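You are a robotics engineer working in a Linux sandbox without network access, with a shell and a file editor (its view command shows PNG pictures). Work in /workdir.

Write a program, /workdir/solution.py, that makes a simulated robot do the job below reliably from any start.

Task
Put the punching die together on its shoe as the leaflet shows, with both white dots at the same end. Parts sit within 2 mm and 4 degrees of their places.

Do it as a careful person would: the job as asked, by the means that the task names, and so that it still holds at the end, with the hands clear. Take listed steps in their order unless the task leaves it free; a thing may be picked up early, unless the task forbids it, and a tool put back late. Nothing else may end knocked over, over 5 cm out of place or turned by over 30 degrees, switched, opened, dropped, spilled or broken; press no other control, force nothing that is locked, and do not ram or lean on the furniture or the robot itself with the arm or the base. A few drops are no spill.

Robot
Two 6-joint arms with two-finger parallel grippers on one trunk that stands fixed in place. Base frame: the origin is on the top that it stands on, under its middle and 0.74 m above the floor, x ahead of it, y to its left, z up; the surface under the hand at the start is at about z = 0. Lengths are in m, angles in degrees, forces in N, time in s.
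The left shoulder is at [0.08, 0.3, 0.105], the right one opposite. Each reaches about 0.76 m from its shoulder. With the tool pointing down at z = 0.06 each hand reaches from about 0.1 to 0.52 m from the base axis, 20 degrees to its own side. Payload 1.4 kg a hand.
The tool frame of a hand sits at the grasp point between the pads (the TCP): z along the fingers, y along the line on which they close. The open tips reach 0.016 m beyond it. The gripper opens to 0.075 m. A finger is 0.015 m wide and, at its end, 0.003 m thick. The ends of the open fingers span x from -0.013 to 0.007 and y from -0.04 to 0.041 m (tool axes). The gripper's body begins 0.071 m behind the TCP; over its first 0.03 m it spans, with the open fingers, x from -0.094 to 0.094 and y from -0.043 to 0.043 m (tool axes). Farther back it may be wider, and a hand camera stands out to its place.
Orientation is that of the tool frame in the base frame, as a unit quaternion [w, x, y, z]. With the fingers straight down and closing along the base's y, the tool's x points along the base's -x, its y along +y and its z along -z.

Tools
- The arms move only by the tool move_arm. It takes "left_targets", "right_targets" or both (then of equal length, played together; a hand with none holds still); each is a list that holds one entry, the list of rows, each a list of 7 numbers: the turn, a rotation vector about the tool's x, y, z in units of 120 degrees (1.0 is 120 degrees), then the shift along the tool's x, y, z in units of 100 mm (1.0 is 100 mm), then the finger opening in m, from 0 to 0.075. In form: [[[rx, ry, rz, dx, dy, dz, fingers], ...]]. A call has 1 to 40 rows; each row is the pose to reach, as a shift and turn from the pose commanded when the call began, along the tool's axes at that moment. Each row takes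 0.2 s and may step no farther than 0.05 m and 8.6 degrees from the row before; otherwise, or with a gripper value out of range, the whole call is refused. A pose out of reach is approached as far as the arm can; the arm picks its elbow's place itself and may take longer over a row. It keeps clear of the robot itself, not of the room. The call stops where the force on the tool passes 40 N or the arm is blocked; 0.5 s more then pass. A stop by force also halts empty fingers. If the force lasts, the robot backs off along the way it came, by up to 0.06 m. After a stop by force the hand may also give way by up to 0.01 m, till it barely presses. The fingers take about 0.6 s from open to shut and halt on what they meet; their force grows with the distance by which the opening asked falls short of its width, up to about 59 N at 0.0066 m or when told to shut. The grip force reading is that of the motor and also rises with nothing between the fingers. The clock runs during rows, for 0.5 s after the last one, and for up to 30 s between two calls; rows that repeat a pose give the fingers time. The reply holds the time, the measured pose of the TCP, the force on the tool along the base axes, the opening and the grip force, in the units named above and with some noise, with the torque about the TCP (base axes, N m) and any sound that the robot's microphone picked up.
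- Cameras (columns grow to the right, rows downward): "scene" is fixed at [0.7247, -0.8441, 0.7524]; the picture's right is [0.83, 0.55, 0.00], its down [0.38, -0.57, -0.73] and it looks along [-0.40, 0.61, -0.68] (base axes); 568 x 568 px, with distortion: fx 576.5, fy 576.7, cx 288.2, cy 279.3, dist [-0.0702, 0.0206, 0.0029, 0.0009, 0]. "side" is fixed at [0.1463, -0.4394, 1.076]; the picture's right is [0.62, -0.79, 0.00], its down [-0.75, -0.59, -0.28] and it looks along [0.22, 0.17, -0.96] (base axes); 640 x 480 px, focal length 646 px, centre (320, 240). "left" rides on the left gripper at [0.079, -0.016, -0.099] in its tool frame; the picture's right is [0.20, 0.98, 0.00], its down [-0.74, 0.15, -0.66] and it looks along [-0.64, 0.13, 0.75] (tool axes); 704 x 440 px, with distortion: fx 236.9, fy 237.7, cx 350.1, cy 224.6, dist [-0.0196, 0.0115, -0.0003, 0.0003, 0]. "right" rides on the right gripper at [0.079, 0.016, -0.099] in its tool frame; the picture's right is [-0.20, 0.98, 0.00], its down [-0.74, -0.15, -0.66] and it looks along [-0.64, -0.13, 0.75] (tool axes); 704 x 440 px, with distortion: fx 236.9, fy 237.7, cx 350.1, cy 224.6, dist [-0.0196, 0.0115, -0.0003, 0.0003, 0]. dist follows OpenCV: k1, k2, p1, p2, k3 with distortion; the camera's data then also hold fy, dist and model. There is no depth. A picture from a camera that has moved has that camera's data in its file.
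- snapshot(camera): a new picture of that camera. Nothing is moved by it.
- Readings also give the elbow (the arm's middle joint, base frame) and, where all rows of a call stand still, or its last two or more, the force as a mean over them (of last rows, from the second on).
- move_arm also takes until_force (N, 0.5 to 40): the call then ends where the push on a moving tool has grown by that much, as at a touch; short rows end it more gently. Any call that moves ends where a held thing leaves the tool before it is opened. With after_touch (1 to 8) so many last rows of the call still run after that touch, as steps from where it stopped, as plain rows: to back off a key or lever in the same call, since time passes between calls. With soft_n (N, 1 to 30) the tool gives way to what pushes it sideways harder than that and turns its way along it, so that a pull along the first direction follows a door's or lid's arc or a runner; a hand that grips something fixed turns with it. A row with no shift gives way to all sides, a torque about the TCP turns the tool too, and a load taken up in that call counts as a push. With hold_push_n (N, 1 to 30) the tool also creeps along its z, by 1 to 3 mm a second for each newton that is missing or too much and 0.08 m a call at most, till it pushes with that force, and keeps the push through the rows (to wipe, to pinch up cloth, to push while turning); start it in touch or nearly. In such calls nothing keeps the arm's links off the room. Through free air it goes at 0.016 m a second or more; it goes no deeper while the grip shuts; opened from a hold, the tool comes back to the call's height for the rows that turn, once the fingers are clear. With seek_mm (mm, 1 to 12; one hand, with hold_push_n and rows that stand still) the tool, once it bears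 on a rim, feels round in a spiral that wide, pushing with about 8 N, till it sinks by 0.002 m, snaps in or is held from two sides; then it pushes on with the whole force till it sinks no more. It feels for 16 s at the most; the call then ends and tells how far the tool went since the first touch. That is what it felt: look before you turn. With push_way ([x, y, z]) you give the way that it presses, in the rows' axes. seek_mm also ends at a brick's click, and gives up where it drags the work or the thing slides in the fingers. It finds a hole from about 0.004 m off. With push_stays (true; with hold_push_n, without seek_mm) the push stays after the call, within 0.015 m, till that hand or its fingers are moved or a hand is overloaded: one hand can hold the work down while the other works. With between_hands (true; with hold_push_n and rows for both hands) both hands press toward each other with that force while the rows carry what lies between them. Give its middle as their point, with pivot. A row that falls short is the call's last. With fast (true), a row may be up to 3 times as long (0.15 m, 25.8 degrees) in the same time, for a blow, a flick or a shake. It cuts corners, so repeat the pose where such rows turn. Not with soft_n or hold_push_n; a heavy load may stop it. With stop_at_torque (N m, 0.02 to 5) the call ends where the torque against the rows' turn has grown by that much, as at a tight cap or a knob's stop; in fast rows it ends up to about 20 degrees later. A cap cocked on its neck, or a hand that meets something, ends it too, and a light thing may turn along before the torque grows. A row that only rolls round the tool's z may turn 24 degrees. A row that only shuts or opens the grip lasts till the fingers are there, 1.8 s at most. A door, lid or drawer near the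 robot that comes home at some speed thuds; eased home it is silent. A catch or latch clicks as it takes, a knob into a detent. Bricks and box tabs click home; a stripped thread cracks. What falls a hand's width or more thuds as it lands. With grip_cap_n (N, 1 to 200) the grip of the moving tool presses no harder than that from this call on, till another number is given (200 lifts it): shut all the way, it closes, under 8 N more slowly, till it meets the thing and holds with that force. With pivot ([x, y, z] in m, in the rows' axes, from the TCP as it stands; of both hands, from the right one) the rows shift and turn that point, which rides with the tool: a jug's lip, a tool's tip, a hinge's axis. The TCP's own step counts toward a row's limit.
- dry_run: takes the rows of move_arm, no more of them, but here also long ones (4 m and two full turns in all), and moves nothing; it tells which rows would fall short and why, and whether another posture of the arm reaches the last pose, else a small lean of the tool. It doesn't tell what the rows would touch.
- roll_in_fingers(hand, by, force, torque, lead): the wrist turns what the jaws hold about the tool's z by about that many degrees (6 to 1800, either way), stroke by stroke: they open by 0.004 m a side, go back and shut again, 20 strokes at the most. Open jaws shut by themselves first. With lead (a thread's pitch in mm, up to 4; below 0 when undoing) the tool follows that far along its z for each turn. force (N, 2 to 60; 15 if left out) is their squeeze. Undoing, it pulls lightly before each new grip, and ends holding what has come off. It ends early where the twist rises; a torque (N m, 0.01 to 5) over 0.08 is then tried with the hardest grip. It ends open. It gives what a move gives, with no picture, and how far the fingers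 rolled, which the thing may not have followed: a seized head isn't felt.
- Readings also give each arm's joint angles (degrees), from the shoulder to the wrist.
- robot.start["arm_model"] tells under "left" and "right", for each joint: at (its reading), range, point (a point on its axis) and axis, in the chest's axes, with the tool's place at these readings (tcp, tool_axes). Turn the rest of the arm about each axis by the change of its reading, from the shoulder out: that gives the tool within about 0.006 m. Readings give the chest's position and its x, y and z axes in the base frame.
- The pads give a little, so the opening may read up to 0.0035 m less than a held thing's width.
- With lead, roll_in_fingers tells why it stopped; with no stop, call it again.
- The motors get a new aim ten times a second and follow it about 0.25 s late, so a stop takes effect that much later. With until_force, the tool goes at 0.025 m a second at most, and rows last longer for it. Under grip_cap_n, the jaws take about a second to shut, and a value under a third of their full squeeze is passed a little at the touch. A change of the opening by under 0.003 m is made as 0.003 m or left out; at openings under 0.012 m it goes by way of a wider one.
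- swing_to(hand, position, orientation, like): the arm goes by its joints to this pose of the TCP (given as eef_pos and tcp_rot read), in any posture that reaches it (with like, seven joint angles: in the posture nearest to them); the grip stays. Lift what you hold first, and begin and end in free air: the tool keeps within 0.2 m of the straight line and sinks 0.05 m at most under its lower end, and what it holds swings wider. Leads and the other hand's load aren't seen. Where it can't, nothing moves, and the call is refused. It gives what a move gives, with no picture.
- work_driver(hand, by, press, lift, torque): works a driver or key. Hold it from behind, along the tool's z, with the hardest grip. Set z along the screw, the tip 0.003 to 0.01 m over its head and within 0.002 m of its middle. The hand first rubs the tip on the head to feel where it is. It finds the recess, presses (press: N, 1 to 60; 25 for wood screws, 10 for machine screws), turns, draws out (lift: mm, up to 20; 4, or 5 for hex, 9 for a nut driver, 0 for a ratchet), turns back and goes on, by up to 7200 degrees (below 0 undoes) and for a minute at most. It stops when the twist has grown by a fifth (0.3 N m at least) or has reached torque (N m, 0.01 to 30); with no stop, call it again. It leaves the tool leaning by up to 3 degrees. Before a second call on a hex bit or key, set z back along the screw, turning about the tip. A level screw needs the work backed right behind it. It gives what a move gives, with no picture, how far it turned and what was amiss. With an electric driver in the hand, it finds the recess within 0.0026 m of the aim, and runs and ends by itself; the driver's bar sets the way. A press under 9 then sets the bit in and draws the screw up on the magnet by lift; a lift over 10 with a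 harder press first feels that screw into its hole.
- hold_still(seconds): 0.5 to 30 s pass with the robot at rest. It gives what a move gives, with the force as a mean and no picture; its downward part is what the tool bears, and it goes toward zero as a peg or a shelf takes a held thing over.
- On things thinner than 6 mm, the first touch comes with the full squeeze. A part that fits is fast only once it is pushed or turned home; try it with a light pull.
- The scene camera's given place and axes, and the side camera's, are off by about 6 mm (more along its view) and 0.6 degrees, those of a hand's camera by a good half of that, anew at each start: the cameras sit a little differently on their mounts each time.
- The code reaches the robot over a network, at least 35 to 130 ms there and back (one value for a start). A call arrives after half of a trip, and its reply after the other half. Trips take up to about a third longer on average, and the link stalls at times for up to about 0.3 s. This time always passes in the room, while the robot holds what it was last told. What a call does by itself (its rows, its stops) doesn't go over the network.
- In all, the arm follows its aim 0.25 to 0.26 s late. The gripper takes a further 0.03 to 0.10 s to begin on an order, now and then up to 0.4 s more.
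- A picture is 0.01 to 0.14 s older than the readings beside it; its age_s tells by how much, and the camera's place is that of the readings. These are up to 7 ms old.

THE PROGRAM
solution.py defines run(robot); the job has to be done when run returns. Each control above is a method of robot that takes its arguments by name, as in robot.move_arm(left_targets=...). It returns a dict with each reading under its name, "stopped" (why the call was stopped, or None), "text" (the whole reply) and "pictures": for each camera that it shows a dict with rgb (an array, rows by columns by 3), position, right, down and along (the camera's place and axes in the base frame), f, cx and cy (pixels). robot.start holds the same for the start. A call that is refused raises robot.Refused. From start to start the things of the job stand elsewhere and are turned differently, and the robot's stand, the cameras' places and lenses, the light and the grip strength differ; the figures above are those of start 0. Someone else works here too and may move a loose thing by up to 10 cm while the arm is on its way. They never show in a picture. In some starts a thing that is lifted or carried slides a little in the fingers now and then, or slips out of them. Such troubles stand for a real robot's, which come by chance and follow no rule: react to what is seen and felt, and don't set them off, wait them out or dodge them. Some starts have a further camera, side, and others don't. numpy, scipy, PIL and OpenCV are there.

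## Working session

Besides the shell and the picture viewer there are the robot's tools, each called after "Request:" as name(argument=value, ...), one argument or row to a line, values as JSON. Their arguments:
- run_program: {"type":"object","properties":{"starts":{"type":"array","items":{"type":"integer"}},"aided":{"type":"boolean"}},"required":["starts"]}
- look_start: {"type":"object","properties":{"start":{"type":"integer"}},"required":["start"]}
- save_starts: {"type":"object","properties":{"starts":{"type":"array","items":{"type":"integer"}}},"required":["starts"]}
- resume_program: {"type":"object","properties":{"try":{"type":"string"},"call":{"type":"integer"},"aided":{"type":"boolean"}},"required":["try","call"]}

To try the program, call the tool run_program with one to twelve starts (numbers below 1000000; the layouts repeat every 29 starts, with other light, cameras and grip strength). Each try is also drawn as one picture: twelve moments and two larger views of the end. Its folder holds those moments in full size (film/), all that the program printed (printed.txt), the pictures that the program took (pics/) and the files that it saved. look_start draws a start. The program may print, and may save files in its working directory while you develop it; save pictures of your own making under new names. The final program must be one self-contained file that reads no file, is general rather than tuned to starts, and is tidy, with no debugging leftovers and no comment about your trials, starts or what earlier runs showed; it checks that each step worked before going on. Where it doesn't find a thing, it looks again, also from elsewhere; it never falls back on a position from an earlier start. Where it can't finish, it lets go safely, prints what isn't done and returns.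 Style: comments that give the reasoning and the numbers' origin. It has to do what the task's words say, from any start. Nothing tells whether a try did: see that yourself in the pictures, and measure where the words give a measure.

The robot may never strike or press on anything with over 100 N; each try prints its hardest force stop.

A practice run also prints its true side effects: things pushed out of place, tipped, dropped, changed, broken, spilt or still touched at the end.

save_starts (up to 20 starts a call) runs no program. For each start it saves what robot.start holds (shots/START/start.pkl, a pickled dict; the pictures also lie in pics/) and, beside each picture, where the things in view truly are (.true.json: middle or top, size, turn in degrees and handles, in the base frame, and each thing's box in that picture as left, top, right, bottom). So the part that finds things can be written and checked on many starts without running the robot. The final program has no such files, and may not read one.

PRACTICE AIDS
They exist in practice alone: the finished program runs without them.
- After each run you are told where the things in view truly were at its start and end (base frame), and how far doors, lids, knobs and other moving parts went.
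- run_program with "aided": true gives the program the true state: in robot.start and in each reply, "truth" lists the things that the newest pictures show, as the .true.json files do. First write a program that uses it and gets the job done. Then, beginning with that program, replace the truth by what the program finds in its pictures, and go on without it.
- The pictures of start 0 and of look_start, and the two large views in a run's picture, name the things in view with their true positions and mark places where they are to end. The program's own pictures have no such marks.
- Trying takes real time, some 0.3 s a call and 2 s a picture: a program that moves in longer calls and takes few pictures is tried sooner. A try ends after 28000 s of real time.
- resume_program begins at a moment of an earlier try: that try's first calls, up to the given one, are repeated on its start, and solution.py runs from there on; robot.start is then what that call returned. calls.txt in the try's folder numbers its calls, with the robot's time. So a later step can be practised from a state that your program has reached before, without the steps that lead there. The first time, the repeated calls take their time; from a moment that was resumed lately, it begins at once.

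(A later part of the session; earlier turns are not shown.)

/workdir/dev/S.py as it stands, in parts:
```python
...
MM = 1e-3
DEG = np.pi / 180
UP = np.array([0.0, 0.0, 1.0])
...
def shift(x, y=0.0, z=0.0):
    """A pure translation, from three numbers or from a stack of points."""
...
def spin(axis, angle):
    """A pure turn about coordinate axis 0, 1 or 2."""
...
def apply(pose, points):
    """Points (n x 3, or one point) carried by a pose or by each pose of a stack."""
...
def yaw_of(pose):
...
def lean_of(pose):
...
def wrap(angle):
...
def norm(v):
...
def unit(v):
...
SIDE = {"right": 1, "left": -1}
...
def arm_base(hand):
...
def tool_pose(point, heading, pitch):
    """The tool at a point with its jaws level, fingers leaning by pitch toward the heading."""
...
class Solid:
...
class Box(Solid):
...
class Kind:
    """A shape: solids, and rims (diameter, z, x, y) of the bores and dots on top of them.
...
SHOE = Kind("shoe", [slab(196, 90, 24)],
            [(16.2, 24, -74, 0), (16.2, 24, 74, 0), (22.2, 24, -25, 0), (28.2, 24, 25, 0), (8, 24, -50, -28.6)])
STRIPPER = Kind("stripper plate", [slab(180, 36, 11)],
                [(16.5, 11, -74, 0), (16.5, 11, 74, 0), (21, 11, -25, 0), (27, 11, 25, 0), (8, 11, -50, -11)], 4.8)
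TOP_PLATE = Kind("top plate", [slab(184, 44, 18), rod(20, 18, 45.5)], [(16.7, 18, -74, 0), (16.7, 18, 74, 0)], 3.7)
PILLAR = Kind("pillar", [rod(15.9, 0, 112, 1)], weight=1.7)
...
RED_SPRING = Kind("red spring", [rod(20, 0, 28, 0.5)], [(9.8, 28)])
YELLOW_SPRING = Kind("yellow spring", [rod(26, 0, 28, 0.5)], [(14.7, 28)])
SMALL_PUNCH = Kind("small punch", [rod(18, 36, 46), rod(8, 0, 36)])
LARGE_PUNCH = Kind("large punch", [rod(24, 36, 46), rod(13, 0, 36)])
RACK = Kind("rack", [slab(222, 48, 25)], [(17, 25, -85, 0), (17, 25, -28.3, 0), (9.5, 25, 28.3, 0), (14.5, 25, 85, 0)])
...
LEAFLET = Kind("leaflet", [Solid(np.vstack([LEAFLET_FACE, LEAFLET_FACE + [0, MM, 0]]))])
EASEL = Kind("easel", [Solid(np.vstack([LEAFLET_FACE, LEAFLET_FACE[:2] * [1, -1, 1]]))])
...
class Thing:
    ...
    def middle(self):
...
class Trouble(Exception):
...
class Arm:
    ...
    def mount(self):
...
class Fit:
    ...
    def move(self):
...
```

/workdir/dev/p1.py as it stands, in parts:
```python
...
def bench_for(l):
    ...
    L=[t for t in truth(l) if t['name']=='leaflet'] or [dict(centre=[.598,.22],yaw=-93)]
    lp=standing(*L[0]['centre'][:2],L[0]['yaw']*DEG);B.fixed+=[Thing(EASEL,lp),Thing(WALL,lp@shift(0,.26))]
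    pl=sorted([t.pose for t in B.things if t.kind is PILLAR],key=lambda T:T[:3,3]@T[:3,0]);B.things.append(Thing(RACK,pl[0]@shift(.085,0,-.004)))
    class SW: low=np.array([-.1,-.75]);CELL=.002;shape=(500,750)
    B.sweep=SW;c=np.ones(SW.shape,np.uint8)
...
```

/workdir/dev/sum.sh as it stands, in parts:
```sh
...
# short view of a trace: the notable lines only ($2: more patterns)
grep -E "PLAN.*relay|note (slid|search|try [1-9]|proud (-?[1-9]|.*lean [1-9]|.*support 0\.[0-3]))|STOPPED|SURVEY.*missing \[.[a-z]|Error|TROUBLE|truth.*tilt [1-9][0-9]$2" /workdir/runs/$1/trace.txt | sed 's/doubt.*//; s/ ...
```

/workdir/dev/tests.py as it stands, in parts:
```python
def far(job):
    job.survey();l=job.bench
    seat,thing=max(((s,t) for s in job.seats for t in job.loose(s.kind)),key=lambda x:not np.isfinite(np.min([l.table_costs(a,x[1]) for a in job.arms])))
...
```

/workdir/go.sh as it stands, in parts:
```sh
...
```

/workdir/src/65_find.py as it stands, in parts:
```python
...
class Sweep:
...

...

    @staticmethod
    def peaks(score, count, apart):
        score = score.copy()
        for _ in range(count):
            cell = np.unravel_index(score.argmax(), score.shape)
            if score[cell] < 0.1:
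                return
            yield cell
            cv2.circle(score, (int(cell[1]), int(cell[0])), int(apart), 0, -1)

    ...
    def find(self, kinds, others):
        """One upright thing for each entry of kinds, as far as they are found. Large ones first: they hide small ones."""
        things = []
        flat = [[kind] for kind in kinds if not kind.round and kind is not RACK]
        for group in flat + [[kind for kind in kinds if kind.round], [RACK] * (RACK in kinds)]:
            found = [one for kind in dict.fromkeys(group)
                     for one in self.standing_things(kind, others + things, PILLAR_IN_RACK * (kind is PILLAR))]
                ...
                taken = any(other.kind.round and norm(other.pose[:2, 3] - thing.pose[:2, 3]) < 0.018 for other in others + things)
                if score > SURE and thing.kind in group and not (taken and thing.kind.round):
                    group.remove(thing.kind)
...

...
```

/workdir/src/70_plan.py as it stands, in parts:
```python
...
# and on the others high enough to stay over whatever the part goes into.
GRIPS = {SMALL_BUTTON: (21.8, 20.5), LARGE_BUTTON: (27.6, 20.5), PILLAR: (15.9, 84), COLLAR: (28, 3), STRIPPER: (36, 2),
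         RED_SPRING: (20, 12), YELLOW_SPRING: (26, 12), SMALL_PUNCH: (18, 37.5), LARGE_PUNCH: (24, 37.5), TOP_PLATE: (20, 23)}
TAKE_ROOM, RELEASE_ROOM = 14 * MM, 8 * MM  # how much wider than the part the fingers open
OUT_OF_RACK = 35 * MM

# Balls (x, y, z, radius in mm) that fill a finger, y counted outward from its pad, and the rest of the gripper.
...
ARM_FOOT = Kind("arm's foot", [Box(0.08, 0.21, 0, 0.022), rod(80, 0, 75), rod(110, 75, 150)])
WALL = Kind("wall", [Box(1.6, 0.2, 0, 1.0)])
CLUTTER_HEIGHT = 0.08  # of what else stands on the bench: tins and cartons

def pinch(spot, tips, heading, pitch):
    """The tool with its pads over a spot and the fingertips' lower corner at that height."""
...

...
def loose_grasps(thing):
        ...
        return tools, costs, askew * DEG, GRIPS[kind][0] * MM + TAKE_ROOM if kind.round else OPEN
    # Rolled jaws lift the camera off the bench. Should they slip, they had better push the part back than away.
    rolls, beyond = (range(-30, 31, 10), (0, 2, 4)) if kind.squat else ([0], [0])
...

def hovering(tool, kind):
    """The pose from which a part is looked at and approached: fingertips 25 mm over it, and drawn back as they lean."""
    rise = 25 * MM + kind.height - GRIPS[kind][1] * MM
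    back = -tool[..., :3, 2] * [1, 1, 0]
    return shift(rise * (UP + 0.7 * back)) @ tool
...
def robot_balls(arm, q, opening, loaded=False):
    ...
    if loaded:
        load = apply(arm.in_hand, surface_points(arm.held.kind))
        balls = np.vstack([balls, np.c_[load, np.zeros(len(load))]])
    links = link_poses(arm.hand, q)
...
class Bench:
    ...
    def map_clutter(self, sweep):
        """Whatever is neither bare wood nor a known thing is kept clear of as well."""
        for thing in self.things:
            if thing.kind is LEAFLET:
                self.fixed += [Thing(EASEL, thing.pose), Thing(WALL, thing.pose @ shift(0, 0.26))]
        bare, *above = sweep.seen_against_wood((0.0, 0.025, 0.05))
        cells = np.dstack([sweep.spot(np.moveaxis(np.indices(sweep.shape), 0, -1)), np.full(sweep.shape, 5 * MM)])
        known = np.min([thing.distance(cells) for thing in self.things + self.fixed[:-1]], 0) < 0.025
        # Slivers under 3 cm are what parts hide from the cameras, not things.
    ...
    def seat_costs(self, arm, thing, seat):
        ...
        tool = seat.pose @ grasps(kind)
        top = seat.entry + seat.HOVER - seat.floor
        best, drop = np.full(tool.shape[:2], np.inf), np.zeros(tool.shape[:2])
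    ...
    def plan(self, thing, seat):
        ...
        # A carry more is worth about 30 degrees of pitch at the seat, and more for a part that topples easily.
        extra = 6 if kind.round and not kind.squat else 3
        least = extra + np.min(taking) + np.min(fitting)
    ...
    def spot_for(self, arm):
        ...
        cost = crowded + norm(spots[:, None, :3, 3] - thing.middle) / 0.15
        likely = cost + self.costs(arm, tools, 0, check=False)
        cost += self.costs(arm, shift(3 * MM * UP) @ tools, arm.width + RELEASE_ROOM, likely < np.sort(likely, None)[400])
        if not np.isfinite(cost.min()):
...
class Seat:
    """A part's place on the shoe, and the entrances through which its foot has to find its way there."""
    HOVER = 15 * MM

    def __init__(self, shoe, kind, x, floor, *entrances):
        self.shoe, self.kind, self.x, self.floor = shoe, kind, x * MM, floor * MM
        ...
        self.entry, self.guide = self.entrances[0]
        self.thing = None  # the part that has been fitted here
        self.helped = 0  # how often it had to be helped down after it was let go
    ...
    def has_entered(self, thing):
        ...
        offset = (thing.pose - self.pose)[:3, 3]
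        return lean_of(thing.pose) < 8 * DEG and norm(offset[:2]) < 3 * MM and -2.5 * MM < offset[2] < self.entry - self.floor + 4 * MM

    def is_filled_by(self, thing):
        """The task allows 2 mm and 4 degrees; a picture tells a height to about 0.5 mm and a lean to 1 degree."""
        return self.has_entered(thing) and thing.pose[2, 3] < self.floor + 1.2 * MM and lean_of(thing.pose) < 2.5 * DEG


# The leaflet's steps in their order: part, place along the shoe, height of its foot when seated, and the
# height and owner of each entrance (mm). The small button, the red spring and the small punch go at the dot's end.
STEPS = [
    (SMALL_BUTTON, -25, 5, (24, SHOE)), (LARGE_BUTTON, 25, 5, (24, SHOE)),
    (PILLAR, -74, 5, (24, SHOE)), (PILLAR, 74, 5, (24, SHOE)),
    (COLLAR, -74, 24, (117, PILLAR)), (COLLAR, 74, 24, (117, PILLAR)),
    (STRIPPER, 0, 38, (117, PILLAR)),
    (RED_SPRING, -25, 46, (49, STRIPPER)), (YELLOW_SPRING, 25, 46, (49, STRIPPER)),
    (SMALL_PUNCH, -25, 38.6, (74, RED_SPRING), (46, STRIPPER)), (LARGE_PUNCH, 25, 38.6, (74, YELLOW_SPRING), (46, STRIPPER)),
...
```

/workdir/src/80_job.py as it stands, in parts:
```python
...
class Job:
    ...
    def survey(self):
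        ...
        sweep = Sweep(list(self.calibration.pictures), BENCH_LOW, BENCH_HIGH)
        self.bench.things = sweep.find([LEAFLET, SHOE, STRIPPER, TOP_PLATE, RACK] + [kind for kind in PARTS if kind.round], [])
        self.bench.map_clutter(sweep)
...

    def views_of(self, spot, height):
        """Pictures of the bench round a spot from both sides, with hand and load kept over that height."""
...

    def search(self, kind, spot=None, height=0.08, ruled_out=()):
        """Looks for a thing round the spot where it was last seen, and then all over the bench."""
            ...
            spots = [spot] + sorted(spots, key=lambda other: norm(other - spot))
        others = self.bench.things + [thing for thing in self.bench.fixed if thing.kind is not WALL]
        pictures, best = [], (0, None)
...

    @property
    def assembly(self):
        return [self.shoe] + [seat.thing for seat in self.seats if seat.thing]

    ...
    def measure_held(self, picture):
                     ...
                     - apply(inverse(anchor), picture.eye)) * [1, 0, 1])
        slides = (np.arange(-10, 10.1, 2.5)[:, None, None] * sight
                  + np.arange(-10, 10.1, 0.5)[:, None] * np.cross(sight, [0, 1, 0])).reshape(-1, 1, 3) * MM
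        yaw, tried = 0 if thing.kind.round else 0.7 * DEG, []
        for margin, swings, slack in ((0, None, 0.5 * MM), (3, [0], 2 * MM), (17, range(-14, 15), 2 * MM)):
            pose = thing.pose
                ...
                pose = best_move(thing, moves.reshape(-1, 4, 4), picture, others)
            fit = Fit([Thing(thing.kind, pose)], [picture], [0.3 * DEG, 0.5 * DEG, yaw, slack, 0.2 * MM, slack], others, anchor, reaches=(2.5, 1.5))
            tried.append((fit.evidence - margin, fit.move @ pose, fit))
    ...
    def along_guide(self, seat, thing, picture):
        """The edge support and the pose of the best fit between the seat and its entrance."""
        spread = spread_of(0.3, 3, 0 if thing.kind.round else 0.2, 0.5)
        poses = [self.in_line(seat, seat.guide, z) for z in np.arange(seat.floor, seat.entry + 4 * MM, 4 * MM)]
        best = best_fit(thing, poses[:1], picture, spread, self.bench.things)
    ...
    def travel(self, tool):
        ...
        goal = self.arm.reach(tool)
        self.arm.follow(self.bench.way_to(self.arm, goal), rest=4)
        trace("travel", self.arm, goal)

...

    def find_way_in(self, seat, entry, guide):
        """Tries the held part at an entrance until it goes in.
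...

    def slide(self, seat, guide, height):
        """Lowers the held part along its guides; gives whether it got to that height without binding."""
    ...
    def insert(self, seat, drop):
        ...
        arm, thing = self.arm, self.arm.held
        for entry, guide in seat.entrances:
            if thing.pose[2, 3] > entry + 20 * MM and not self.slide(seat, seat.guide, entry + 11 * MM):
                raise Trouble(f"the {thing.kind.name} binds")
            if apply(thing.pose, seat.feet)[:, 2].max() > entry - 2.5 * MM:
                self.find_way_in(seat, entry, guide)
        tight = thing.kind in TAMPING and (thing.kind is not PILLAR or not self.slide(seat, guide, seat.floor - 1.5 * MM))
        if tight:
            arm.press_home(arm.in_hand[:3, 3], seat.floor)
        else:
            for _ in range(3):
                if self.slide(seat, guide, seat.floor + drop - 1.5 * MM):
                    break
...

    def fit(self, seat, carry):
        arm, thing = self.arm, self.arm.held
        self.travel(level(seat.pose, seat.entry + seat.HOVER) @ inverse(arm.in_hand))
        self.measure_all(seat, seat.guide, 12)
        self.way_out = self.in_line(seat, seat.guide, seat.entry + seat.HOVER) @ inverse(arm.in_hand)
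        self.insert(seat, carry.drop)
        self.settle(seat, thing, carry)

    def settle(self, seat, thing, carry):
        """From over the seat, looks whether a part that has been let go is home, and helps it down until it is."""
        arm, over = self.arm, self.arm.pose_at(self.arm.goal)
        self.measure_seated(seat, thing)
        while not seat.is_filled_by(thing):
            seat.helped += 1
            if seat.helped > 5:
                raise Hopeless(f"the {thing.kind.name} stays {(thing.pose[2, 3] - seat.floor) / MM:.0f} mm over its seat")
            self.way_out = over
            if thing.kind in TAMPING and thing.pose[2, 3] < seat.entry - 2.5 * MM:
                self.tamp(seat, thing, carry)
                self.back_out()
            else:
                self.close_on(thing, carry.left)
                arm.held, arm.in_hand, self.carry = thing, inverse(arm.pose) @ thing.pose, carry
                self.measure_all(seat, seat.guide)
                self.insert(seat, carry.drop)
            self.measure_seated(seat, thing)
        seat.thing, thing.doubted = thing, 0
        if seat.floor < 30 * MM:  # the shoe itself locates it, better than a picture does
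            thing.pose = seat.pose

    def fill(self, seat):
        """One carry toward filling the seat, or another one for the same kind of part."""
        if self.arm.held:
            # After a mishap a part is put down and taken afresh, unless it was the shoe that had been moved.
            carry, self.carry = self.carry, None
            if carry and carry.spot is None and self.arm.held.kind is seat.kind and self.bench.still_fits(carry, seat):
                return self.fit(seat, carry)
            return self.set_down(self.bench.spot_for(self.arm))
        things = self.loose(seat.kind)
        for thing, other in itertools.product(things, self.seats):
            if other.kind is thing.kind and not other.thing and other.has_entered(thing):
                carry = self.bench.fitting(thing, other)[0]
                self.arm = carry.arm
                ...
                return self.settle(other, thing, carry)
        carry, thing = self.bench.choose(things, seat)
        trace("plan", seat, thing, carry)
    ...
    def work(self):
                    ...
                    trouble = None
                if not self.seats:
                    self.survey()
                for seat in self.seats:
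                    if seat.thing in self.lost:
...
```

```bash
cd /workdir && cp -r src src_v3 && cat > dev/x2.py <<'E'
from ed import *
f='src/65_find.py'
between(f,'''        things = []
        flat = [[kind]''','''            found = [one for''','''        things = []
        large = [[kind] * kinds.count(kind) for kind in (LEAFLET, SHOE, STRIPPER, TOP_PLATE, PILLAR, RACK)]
        for group in large + [[kind for kind in kinds if kind.round and kind is not PILLAR]]:
''')
sub(f,'''                if score > SURE and thing.kind in group and not (taken and thing.kind.round):''',
'''                # The leaflet's print breaks up its colour, but nothing else is like it.
                if score > SURE / (2 if thing.kind is LEAFLET else 1) and thing.kind in group and not (taken and thing.kind.round):''')

f='src/70_plan.py'
sub(f,'PILLAR: (15.9, 84)','PILLAR: (15.9, 72)')
sub(f,'''OUT_OF_RACK = 35 * MM
''','''OUT_OF_RACK = 45 * MM
PUNCHES = (SMALL_PUNCH, LARGE_PUNCH)
''')
sub(f,'''def pinch(spot''','''def over_fingertips(kind):
    """The height of a held part's top over the fingertips, which is also how far it can slide down and stay held."""
    return kind.height - GRIPS[kind][1] * MM


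def pinch(spot''')
between(f,'''    # Rolled jaws lift the camera''','''def hovering''','''    # Rolled jaws lift the camera off the bench, but the upper one has to stay under the part's top.
    # Should they slip, they had better push the part back than away.
    rolls, beyond = (range(-40, 41, 5), (0, 3)) if kind.squat else ([0], [0])
    heading, pitch, roll, beyond, under = np.array(list(itertools.product(
        range(0, 360, 5), range(36, 69, 2), rolls, beyond, (1.5, 3.5, 6) if kind.squat else (1.5,)))).T
    rise = kind.radius * np.tan(np.arcsin(abs(np.sin(roll * DEG)) * np.sin(pitch * DEG)))
    pads = thing.pose[:3, 3] + spin(2, heading * DEG)[:, :3, 0] * beyond[:, None] * MM + np.outer(kind.height - rise - under * MM, UP)
    tools = tool_pose(pads, heading * DEG, pitch * DEG) @ spin(2, roll * DEG) @ shift(-PAD)
    return tools, (roll / 20) ** 2 + (3 - beyond) / 2 + (6 - under) / 3, np.zeros(len(tools)), (GRIPS[kind][0] + 2) * MM + TAKE_ROOM


''')
sub(f,"    rise = 25 * MM + kind.height - GRIPS[kind][1] * MM\n","    rise = 25 * MM + over_fingertips(kind)\n")
sub(f,'''        load = apply(arm.in_hand, surface_points(arm.held.kind))
''','''        load = surface_points(arm.held.kind)
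        slid = load[load[:, 2] < MM] - (Seat.hover_for(arm.held.kind) - 15 * MM) * UP
        load = apply(arm.in_hand, np.vstack([load, slid]))
''')
between(f,'''        for thing in self.things:
            if thing.kind is LEAFLET:''','''        bare, *above''','''        for leaflet in (thing for thing in self.things if thing.kind is LEAFLET):
            # The easel has its back to a wall, and the rack is screwed down in line with that wall.
            yaw = yaw_of(leaflet.pose)
            yaw += sum(wrap(2 * (yaw_of(thing.pose) - yaw)) / 2 for thing in self.things if thing.kind is RACK)
            behind = spin(2, yaw)[:3, 1]
            # The survey has shown that the arms have 0.3 m of room round their bases.
            wall = max(*apply(leaflet.pose, EASEL.points) @ behind, *(arm_base(arm.hand) @ behind + 0.3 for arm in self.arms))
            self.fixed += [Thing(EASEL, leaflet.pose), Thing(WALL, spin(2, yaw) @ shift(0, wall))]
''')
sub(f,'WALL = Kind("wall", [Box(1.6, 0.2, 0, 1.0)])','WALL = Kind("wall", [Solid(list(itertools.product((-1.2, 1.2), (0, 0.2), (0, 1.0))))])')
sub(f,"for thing in self.things + self.fixed[:-1]], 0) < 0.025","for thing in self.things + self.fixed if thing.kind is not WALL], 0) < 0.025")
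sub(f,"top = seat.entry + seat.HOVER - seat.floor","top = seat.hover - seat.floor")
sub(f,'''        extra = 6 if kind.round and not kind.squat else 3''','''        extra = 12 if kind.round and not kind.squat else 3''')
sub(f,'''    HOVER = 15 * MM

''','''
''')
sub(f,'''        self.thing = None  # the part''','''        self.hover = self.entry + self.hover_for(kind)  # the height of the part's foot as it arrives
        self.thing = None  # the part''')
sub(f,'''    @property
    def pose(self):
        return self.shoe.pose''','''    @staticmethod
    def hover_for(kind):
        """High enough that a part which has slid down in the fingers on its way still touches nothing."""
        return np.clip(over_fingertips(kind) + 5 * MM, 15 * MM, 35 * MM)

    @property
    def pose(self):
        return self.shoe.pose''')
sub(f,"and -2.5 * MM < offset[2] <","and -4 * MM < offset[2] <")
between(f,'''        """The task allows 2 mm''','''# The leaflet's steps''','''        """The task allows 2 mm and 4 degrees; a picture tells a height to about 0.5 mm and a lean to 1 degree.

        A punch's head has play, which blurs its height; but a punch is either home or 7 mm proud.
        """
        proud, lean = (3.5 * MM, 4 * DEG) if self.kind in PUNCHES else (1.2 * MM, 2.5 * DEG)
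        return self.has_entered(thing) and thing.pose[2, 3] < self.floor + proud and lean_of(thing.pose) < lean


''')
sub(f,"(RED_SPRING, -25, 46, (49, STRIPPER)), (YELLOW_SPRING, 25, 46, (49, STRIPPER))","(RED_SPRING, -25, 46.3, (49, STRIPPER)), (YELLOW_SPRING, 25, 46.3, (49, STRIPPER))")

f='src/80_job.py'
between(f,'''        self.bench.things = sweep.find(''','''    def views_of''','''        for _ in range(2):  # a thing that another one half hides is made out once that other one is known
            self.bench.things += sweep.find(self.unseen(), self.bench.things)
        self.bench.map_clutter(sweep)
        trace("survey", self)

    def unseen(self):
        wanted = collections.Counter([LEAFLET, SHOE, RACK] + PARTS)
        return list((wanted - collections.Counter(thing.kind for thing in self.bench.things)).elements())

    def take_stock(self):
        """Whatever was hidden from the survey is looked for at once, or the arms might knock it over."""
        for kind in self.unseen():
            if kind not in (LEAFLET, RACK):
                tallest = max(self.bench.things, key=lambda thing: (thing.kind is PILLAR, thing.kind.height))
                self.search(kind, tallest.middle[:2], 0.13)
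        self.shoe = next(thing for thing in self.bench.things if thing.kind is SHOE)
        self.seats = [Seat(self.shoe, *step) for step in STEPS]

''')
between(f,'''    def search(self''','''        others = self.bench.things + [thing for thing in self.bench.fixed''','''    def search(self, kind, spot, height, ruled_out=()):
        """Looks for a thing round the likeliest spot, and then all over the bench."""
        spots = np.array(list(itertools.product((0.22, 0.45), np.linspace(-0.55, 0.55, 6))))
        spots = [spot] + sorted(spots, key=lambda other: norm(other - spot))
''')
between(f,'''        slides = (np.arange(-10, 10.1, 2.5)''','''        yaw, tried = 0''','''        slides = (np.arange(-40, 41, 2.5)[:, None, None] * sight
                  + np.arange(-40, 41, 0.5)[:, None] * np.cross(sight, [0, 1, 0])).reshape(-1, 3) * MM
        near = norm(slides) < 10 * MM
        far = (abs(slides[:, 0]) < 10 * MM) & (slides[:, 2] < 0) & (slides[:, 2] > -over_fingertips(thing.kind))
''')
between(f,'''        for margin, swings, slack in''','''            fit = Fit([Thing(thing.kind, pose)]''','''        for margin, which, swings in ((0, None, None), (4, near, [0]), (6, far & ~near, [0]), (17, near, range(-14, 15))):
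            pose, slack = thing.pose, 2 * MM if swings else 0.5 * MM
            if swings and which.any():
                moves = anchor @ shift(slides[which, None]) @ spin(1, np.array(swings) * DEG) @ inverse(anchor)
                pose = best_move(thing, moves.reshape(-1, 4, 4), picture, others)
''')
sub(f,'''        spread = spread_of(0.3, 3, 0 if thing.kind.round else 0.2, 0.5)
''','''        spread = spread_of(0.6 if thing.kind in PUNCHES else 0.3, 3, 0 if thing.kind.round else 0.2, 0.5)
''')
between(f,'''    def find_way_in''','''    def slide(''','''    def push_in(self, pose, depth):
        """Lowers the held part from over an entrance; gives the offset at which it met it, its depth and its sidestep.

        A blocked wrist gives way sideways, which would swing a punch between the pads. So a punch goes by
        short steps, and no farther once it is off its way by more than the 2 mm of a free move.
        """
        thing, misses = self.arm.held, []
        for z in np.linspace(1.5 * MM, depth, 5 if thing.kind in PUNCHES else 2):
            self.lower(shift(-z * UP) @ pose, 0.7 * MM)
            misses.append((thing.pose - pose)[:3, 3] + z * UP)
            if thing.kind in PUNCHES and norm(misses[-1]) > 2.6 * MM:
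                break
        return misses[0][:2], z - misses[-1][2], norm((misses[-1] - misses[0])[:2])

    def find_way_in(self, seat, entry, guide):
        """Tries the held part at an entrance; gives whether it went in.

        The wrist is too soft to slide a part that bears on a rim, so each try begins over it. A blocked
        try rules out the offsets within the chamfer's width of it, and the likeliest one left is next.
        """
        arm, thing = self.arm, self.arm.held
        narrow = guide is not seat.guide  # a punch's hole in the stripper plate
        chamfer = (0.65 if narrow else 1) * MM
        offsets = np.moveaxis(np.indices((55, 55)) - 27, 0, -1) * 0.15 * chamfer
        # Pictures tell only half as much along the line of sight as across it.
        sight = unit((arm.pose[:3, :3] @ (PAD - arm.mount[:3, 3]))[:2])
        unlikely = (norm(offsets) / (0.5 * MM)) ** 2 - 0.75 * (offsets @ sight / (0.5 * MM)) ** 2
        belief = np.exp(-unlikely / 2) + 0.05 * np.exp(-unlikely / 12)
        for attempt in range(4 if narrow else 12):
            offset = offsets.reshape(-1, 2)[cv2.GaussianBlur(belief, (0, 0), 5).argmax()]
            arm.come_down(shift(*offset) @ self.in_line(seat, guide, entry + 5 * MM) @ inverse(arm.in_hand))
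            self.measure_all(seat, guide)
            target = shift(*offset) @ self.in_line(seat, guide, entry)
            for _ in range(3):
                arm.come_down(shift(3.5 * MM * UP) @ target @ inverse(arm.in_hand))
                if norm((thing.pose - target)[:2, 3]) < 1.1 * MM:
                    break
            miss, depth, sidestep = self.push_in(target, min(7 * MM, entry - seat.floor + 1.5 * MM))
            trace("note", "try", attempt, "offset", offset / MM, "tried", (offset + miss) / MM, "deep", round(depth / MM, 1), "aside", round(sidestep / MM, 1))
            # Against a rim the readings still sink by 2 mm as the links bend; in doubt, a picture tells.
            if depth > 5 * MM and thing.kind.round:
                return True
            if thing.kind not in PUNCHES:
                self.measure_all(seat, guide)
                trace("note", "depth", (entry - apply(thing.pose, seat.feet)[:, 2]) / MM, "off", (apply(thing.pose, seat.feet) - apply(self.in_line(seat, guide, entry), seat.feet))[:, :2].ravel() / MM)
                if self.is_through(seat, entry):
                    return True
            if narrow and sidestep > 2 * MM:
                break
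            belief *= 1 - 0.9 * np.exp(-(norm(offsets - offset - miss) / chamfer) ** 4)
        return False

    def is_through(self, seat, entry):
        """Whether the held part's foot is past an entrance's chamfer, or nearly half way down a shallow recess."""
        return apply(self.arm.held.pose, seat.feet)[:, 2].max() < entry - min(1.8 * MM, 0.4 * (entry - seat.floor))

''')
between(f,'''        for entry, guide in seat.entrances:''','''        tight = ''','''        for entry, guide in seat.entrances:
            first = guide is seat.guide
            if not first and thing.pose[2, 3] > entry + 12 * MM and not self.slide(seat, seat.guide, entry + 11 * MM):
                raise Trouble(f"the {thing.kind.name} binds")
            if (not first or not self.is_through(seat, entry - MM)) and not self.find_way_in(seat, entry, guide):
                if first:
                    raise Trouble(f"the {thing.kind.name} does not go in")
                # A punch stands safely in its spring, so it can be let go and taken afresh.
                self.lower(self.in_line(seat, guide, entry + MM), MM)
                return self.let_go()
''')
between(f,'''    def fit(self''','''    def fill(self''','''    def fit(self, seat, carry):
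        arm, thing = self.arm, self.arm.held
        self.travel(level(seat.pose, seat.hover) @ inverse(arm.in_hand))
        self.measure_all(seat, seat.guide, 12)
        self.way_out = self.in_line(seat, seat.guide, seat.hover) @ inverse(arm.in_hand)
        self.insert(seat, carry.drop)
        self.is_home(seat, thing)

    def is_home(self, seat, thing):
        self.measure_seated(seat, thing)
        if seat.is_filled_by(thing):
            seat.thing, thing.doubted = thing, 0
            if seat.floor < 30 * MM:  # the shoe itself locates it, better than a picture does
                thing.pose = seat.pose
        return seat.thing is thing

    def help_down(self, seat, thing):
        """A part that has stopped short of its seat is pressed down, or taken and fitted again."""
        carry = self.bench.fitting(thing, seat)[0]
        arm = self.arm = carry.arm
        arm.opening = GRIPS[thing.kind][0] * MM + RELEASE_ROOM
        over = self.in_line(seat, seat.guide, max(seat.hover, thing.pose[2, 3] + over_fingertips(thing.kind) + 10 * MM)) @ carry.left
        self.travel(over)
        if self.is_home(seat, thing):
            return
        seat.helped += 1
        if seat.helped > 6:
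            raise Hopeless(f"the {thing.kind.name} stays {(thing.pose[2, 3] - seat.floor) / MM:.0f} mm over its seat")
        self.way_out = over
        if thing.kind in TAMPING and thing.pose[2, 3] < seat.entry - 2.5 * MM:
            self.tamp(seat, thing, carry)
            self.back_out()
        else:
            self.close_on(thing, carry.left)
            arm.held, arm.in_hand, self.carry = thing, inverse(arm.pose) @ thing.pose, carry
            self.measure_all(seat, seat.guide)
            self.insert(seat, carry.drop)
        self.is_home(seat, thing)

''')
between(f,'''                carry = self.bench.fitting(thing, other)[0]''','''        carry, thing = self.bench.choose''','''                return self.help_down(other, thing)
''')
sub(f,'''                if not self.seats:
                    self.survey()
''','''                if not self.bench.things:
                    self.survey()
                if not self.seats:
                    self.take_stock()
''')
sub(f,'''        self.arm.follow(self.bench.way_to(self.arm, goal), rest=4)
''','''        self.arm.follow(self.bench.way_to(self.arm, goal), rest=4)
''')
f='src/70_plan.py'
sub(f,"        cost += self.costs(arm, shift(3 * MM * UP)","        cost = cost + self.costs(arm, shift(3 * MM * UP)")
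sub(f,"        likely = cost + self.costs(arm, tools, 0, check=False)","        likely = cost + self.costs(arm, tools, 0, check=False)")
f='dev/p1.py'
sub(f,";B.fixed+=[Thing(EASEL,lp),Thing(WALL,lp@shift(0,.26))]","")
sub(f,"    class SW:","    n=B.things[-1].pose[:3,1];B.fixed+=[Thing(EASEL,lp),Thing(WALL,spin(2,yaw_of(B.things[-1].pose))@shift(0,max(*apply(lp,EASEL.points)@n,*(arm_base(h)@n+.3 for h in SIDE))))]\n    class SW:")
f='dev/tests.py'
sub(f,"job.survey();l","job.survey();job.take_stock();l")
sub('dev/sum.sh','slid|search|try [1-9]','slid|search|try [1-9]|try 0.*deep [0-4]\\..*aside [2-9]')
E
cd dev && python3 x2.py && cd .. && ./go.sh none 0 && cd dev && (python3 p1.py 0 1 2 3 4 5 6 7 8 9 10 11 12 13 14 > /tmp/p1a.txt & python3 p1.py 15 16 17 18 19 20 21 22 23 24 25 26 27 28 > /tmp/p1b.txt; wait; cat /tmp/p1a.txt /tmp/p1b.txt | sed 's/SB://;s/LB://;s/ P:/ /g;s/ C:/ /g' | cut -c1-230)
```

```text
0 9s  r15 r20 r20 r30 r20+8 r30 SP:r35 RS:r15 YS:r20 SP:r20 LP:r25 TP:r30
1 14s  r10 r35 r10 r10 r15+8 r15+8 SP:r25 RS:r10 YS:r10 SP:r10 LP:r10 TP:r30
2 26s  r10 r10 r10 r10 r15+8 r20+8 SP:r10 RS:r10 YS:r5 SP:r10 LP:r10 TP:r55>r15
3 17s  r10 r10 r10 r10 r15+8 r15+8 SP:l30 RS:r15 YS:r25 SP:r10 LP:r10 TP:r10
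4 19s  r10 r10 r10 r10 r15+8 r15+8 SP:l5>r10 RS:r35 YS:r15 SP:r25 LP:r0 TP:r15
5 32s  l10 l10 l25 l20 l15+8 l15+8 SP:drag(l c6.6 pitch40 roll0 skew-30 x0 mv[0. 0.] -25)l30 RS:l10 YS:l10 SP:l10 LP:l10 TP:l20
6 18s  r15 r10 r10 r10 r15+8 r35 SP:l5>r10 RS:r10 YS:r10 SP:r10 LP:r10 TP:r25
7 28s  l10 l10 l25 l20 l15+8 r-15 SP:drag(l c6.6 pitch40 roll0 skew-30 x-14 mv[-30.   0.] 0)l30 RS:l10 YS:l5 SP:l10 LP:l10 TP:l15
8 11s  l10 l10 l10 l10 l15+8 l15+8 SP:l5 RS:l10 YS:l10 SP:l10 LP:l10 TP:l20
9 15s  r10 r40 r10 r20 r15+8 r20+8 SP:l5>r25 RS:r40 YS:r10 SP:r15 LP:r15 TP:r20
10 14s  l15 r15 l10 l10 l15+8 l15+8 SP:l5 RS:r20 YS:l10 SP:l5 LP:l0 TP:l25
11 31s  r10 drag(r c10.3 pitch62 roll26 skew-0 x-3 mv[-90.   0.] 0)r45 r15 r10 r15+8 r15+8 SP:l5>r10 RS:r20 YS:r10 SP:r10 LP:r5 TP:r30
12 20s  r10 r10 r15 r10 r15+8 r30 SP:l10>r5 RS:r10 YS:r40 SP:r10 LP:r10 TP:r15
13 28s  l10 l10 l25 l20 l15+8 l15+8 SP:drag(l c9.7 pitch50 roll0 skew40 x-56 mv[-43. -50.] 25)l30 RS:l10 YS:l10 SP:l10 LP:l10 TP:l10
14 29s  l10 l10 l25 l20 l15+8 l15+8 SP:drag(l c10.1 pitch50 roll0 skew-40 x-42 mv[-37. -10.] -25)l25 RS:l10 YS:l10 SP:l25 LP:l10 TP:l15
15 15s  r10 r10 r10 r10 r15+8 r45 SP:r15 RS:r10 YS:r10 SP:r40 LP:r10 TP:r20
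16 23s  l10 l10 l10 l10 l15+8 r20+8 SP:l5 RS:l10 YS:l10 SP:l10 LP:l-5 TP:r10>l10
17 22s  r10 r10 r15 r10 r15+8 r15+8 SP:r20 RS:r10 YS:r15 SP:r10 LP:r10 TP:r45>r15
18 21s  l10 l10 l25 l20 l0+8 l15+8 SP:l20>l5 RS:l10 YS:l10 SP:l10 LP:l10 TP:l10
19 17s  r10 r10 r10 r10 r35 r15+8 SP:r20 RS:r10 YS:r15 SP:r10 LP:r5 TP:r15
20 11s  r15 r10 r25 r15 r25+4 r15+8 SP:r-15+16 RS:r15 YS:r30 SP:r20 LP:r15 TP:r45
21 39s  r10 r10 r10 r15 r15+8 drag(r c8.9 pitch50 roll8 skew0 x0 mv[-30. -30.] -25)r40 SP:r20 RS:r20 YS:r10 SP:r10 LP:r10 TP:r25
22 38s  r10 r20 r10 r10 r15+8 drag(r c4.2 pitch52 roll0 skew-0 x2 mv[-120.    0.] 0)r25+4 SP:l5>r5 RS:r30 YS:r15 SP:r10 LP:r10 TP:r15
23 19s  r10 r10 r10 r10 r15+8 r15+8 SP:r5 RS:r25 YS:r15 SP:r10 LP:r10 TP:r50
24 11s  r50 r30 r20 r10 r35 r15+8 SP:r35 RS:r10 YS:r10 SP:r15 LP:r15 TP:r20
25 19s  r10 r55>r10 r10 r15 r30 r15+8 SP:l10>r10 RS:r20 YS:r10 SP:r-10 LP:r10 TP:r15
26 20s  r10 r10 r10 r10 l15+8 r15+8 SP:l15 RS:r10 YS:r40 SP:r10 LP:r10 TP:r15
27 42s  r45 r25 r10 r15 r15+8 r15+8 SP:l5>r10 RS:r10 YS:drag(r c7.9 pitch58 roll0 skew-0 x3 mv[-120.  -90.] 0)r25 SP:r10 LP:r10 TP:r10
28 17s  r10 r10 r10 r15 r40 r15+8 SP:r15 RS:r10 YS:r10 SP:r10 LP:r10 TP:r25
```

```bash
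cd /workdir && ls && wc -l src/*
```

```text
build.py
dev
go.sh
lay.py
pics
runs
shots
solution.py
src
src_v1
src_v2
src_v3
start0
tr.py
v
   142 src/10_basics.py
    73 src/20_solids.py
   113 src/30_parts.py
   235 src/40_arm.py
   228 src/50_pictures.py
   180 src/60_fit.py
   220 src/65_find.py
   464 src/70_plan.py
   605 src/80_job.py
  2260 total
```

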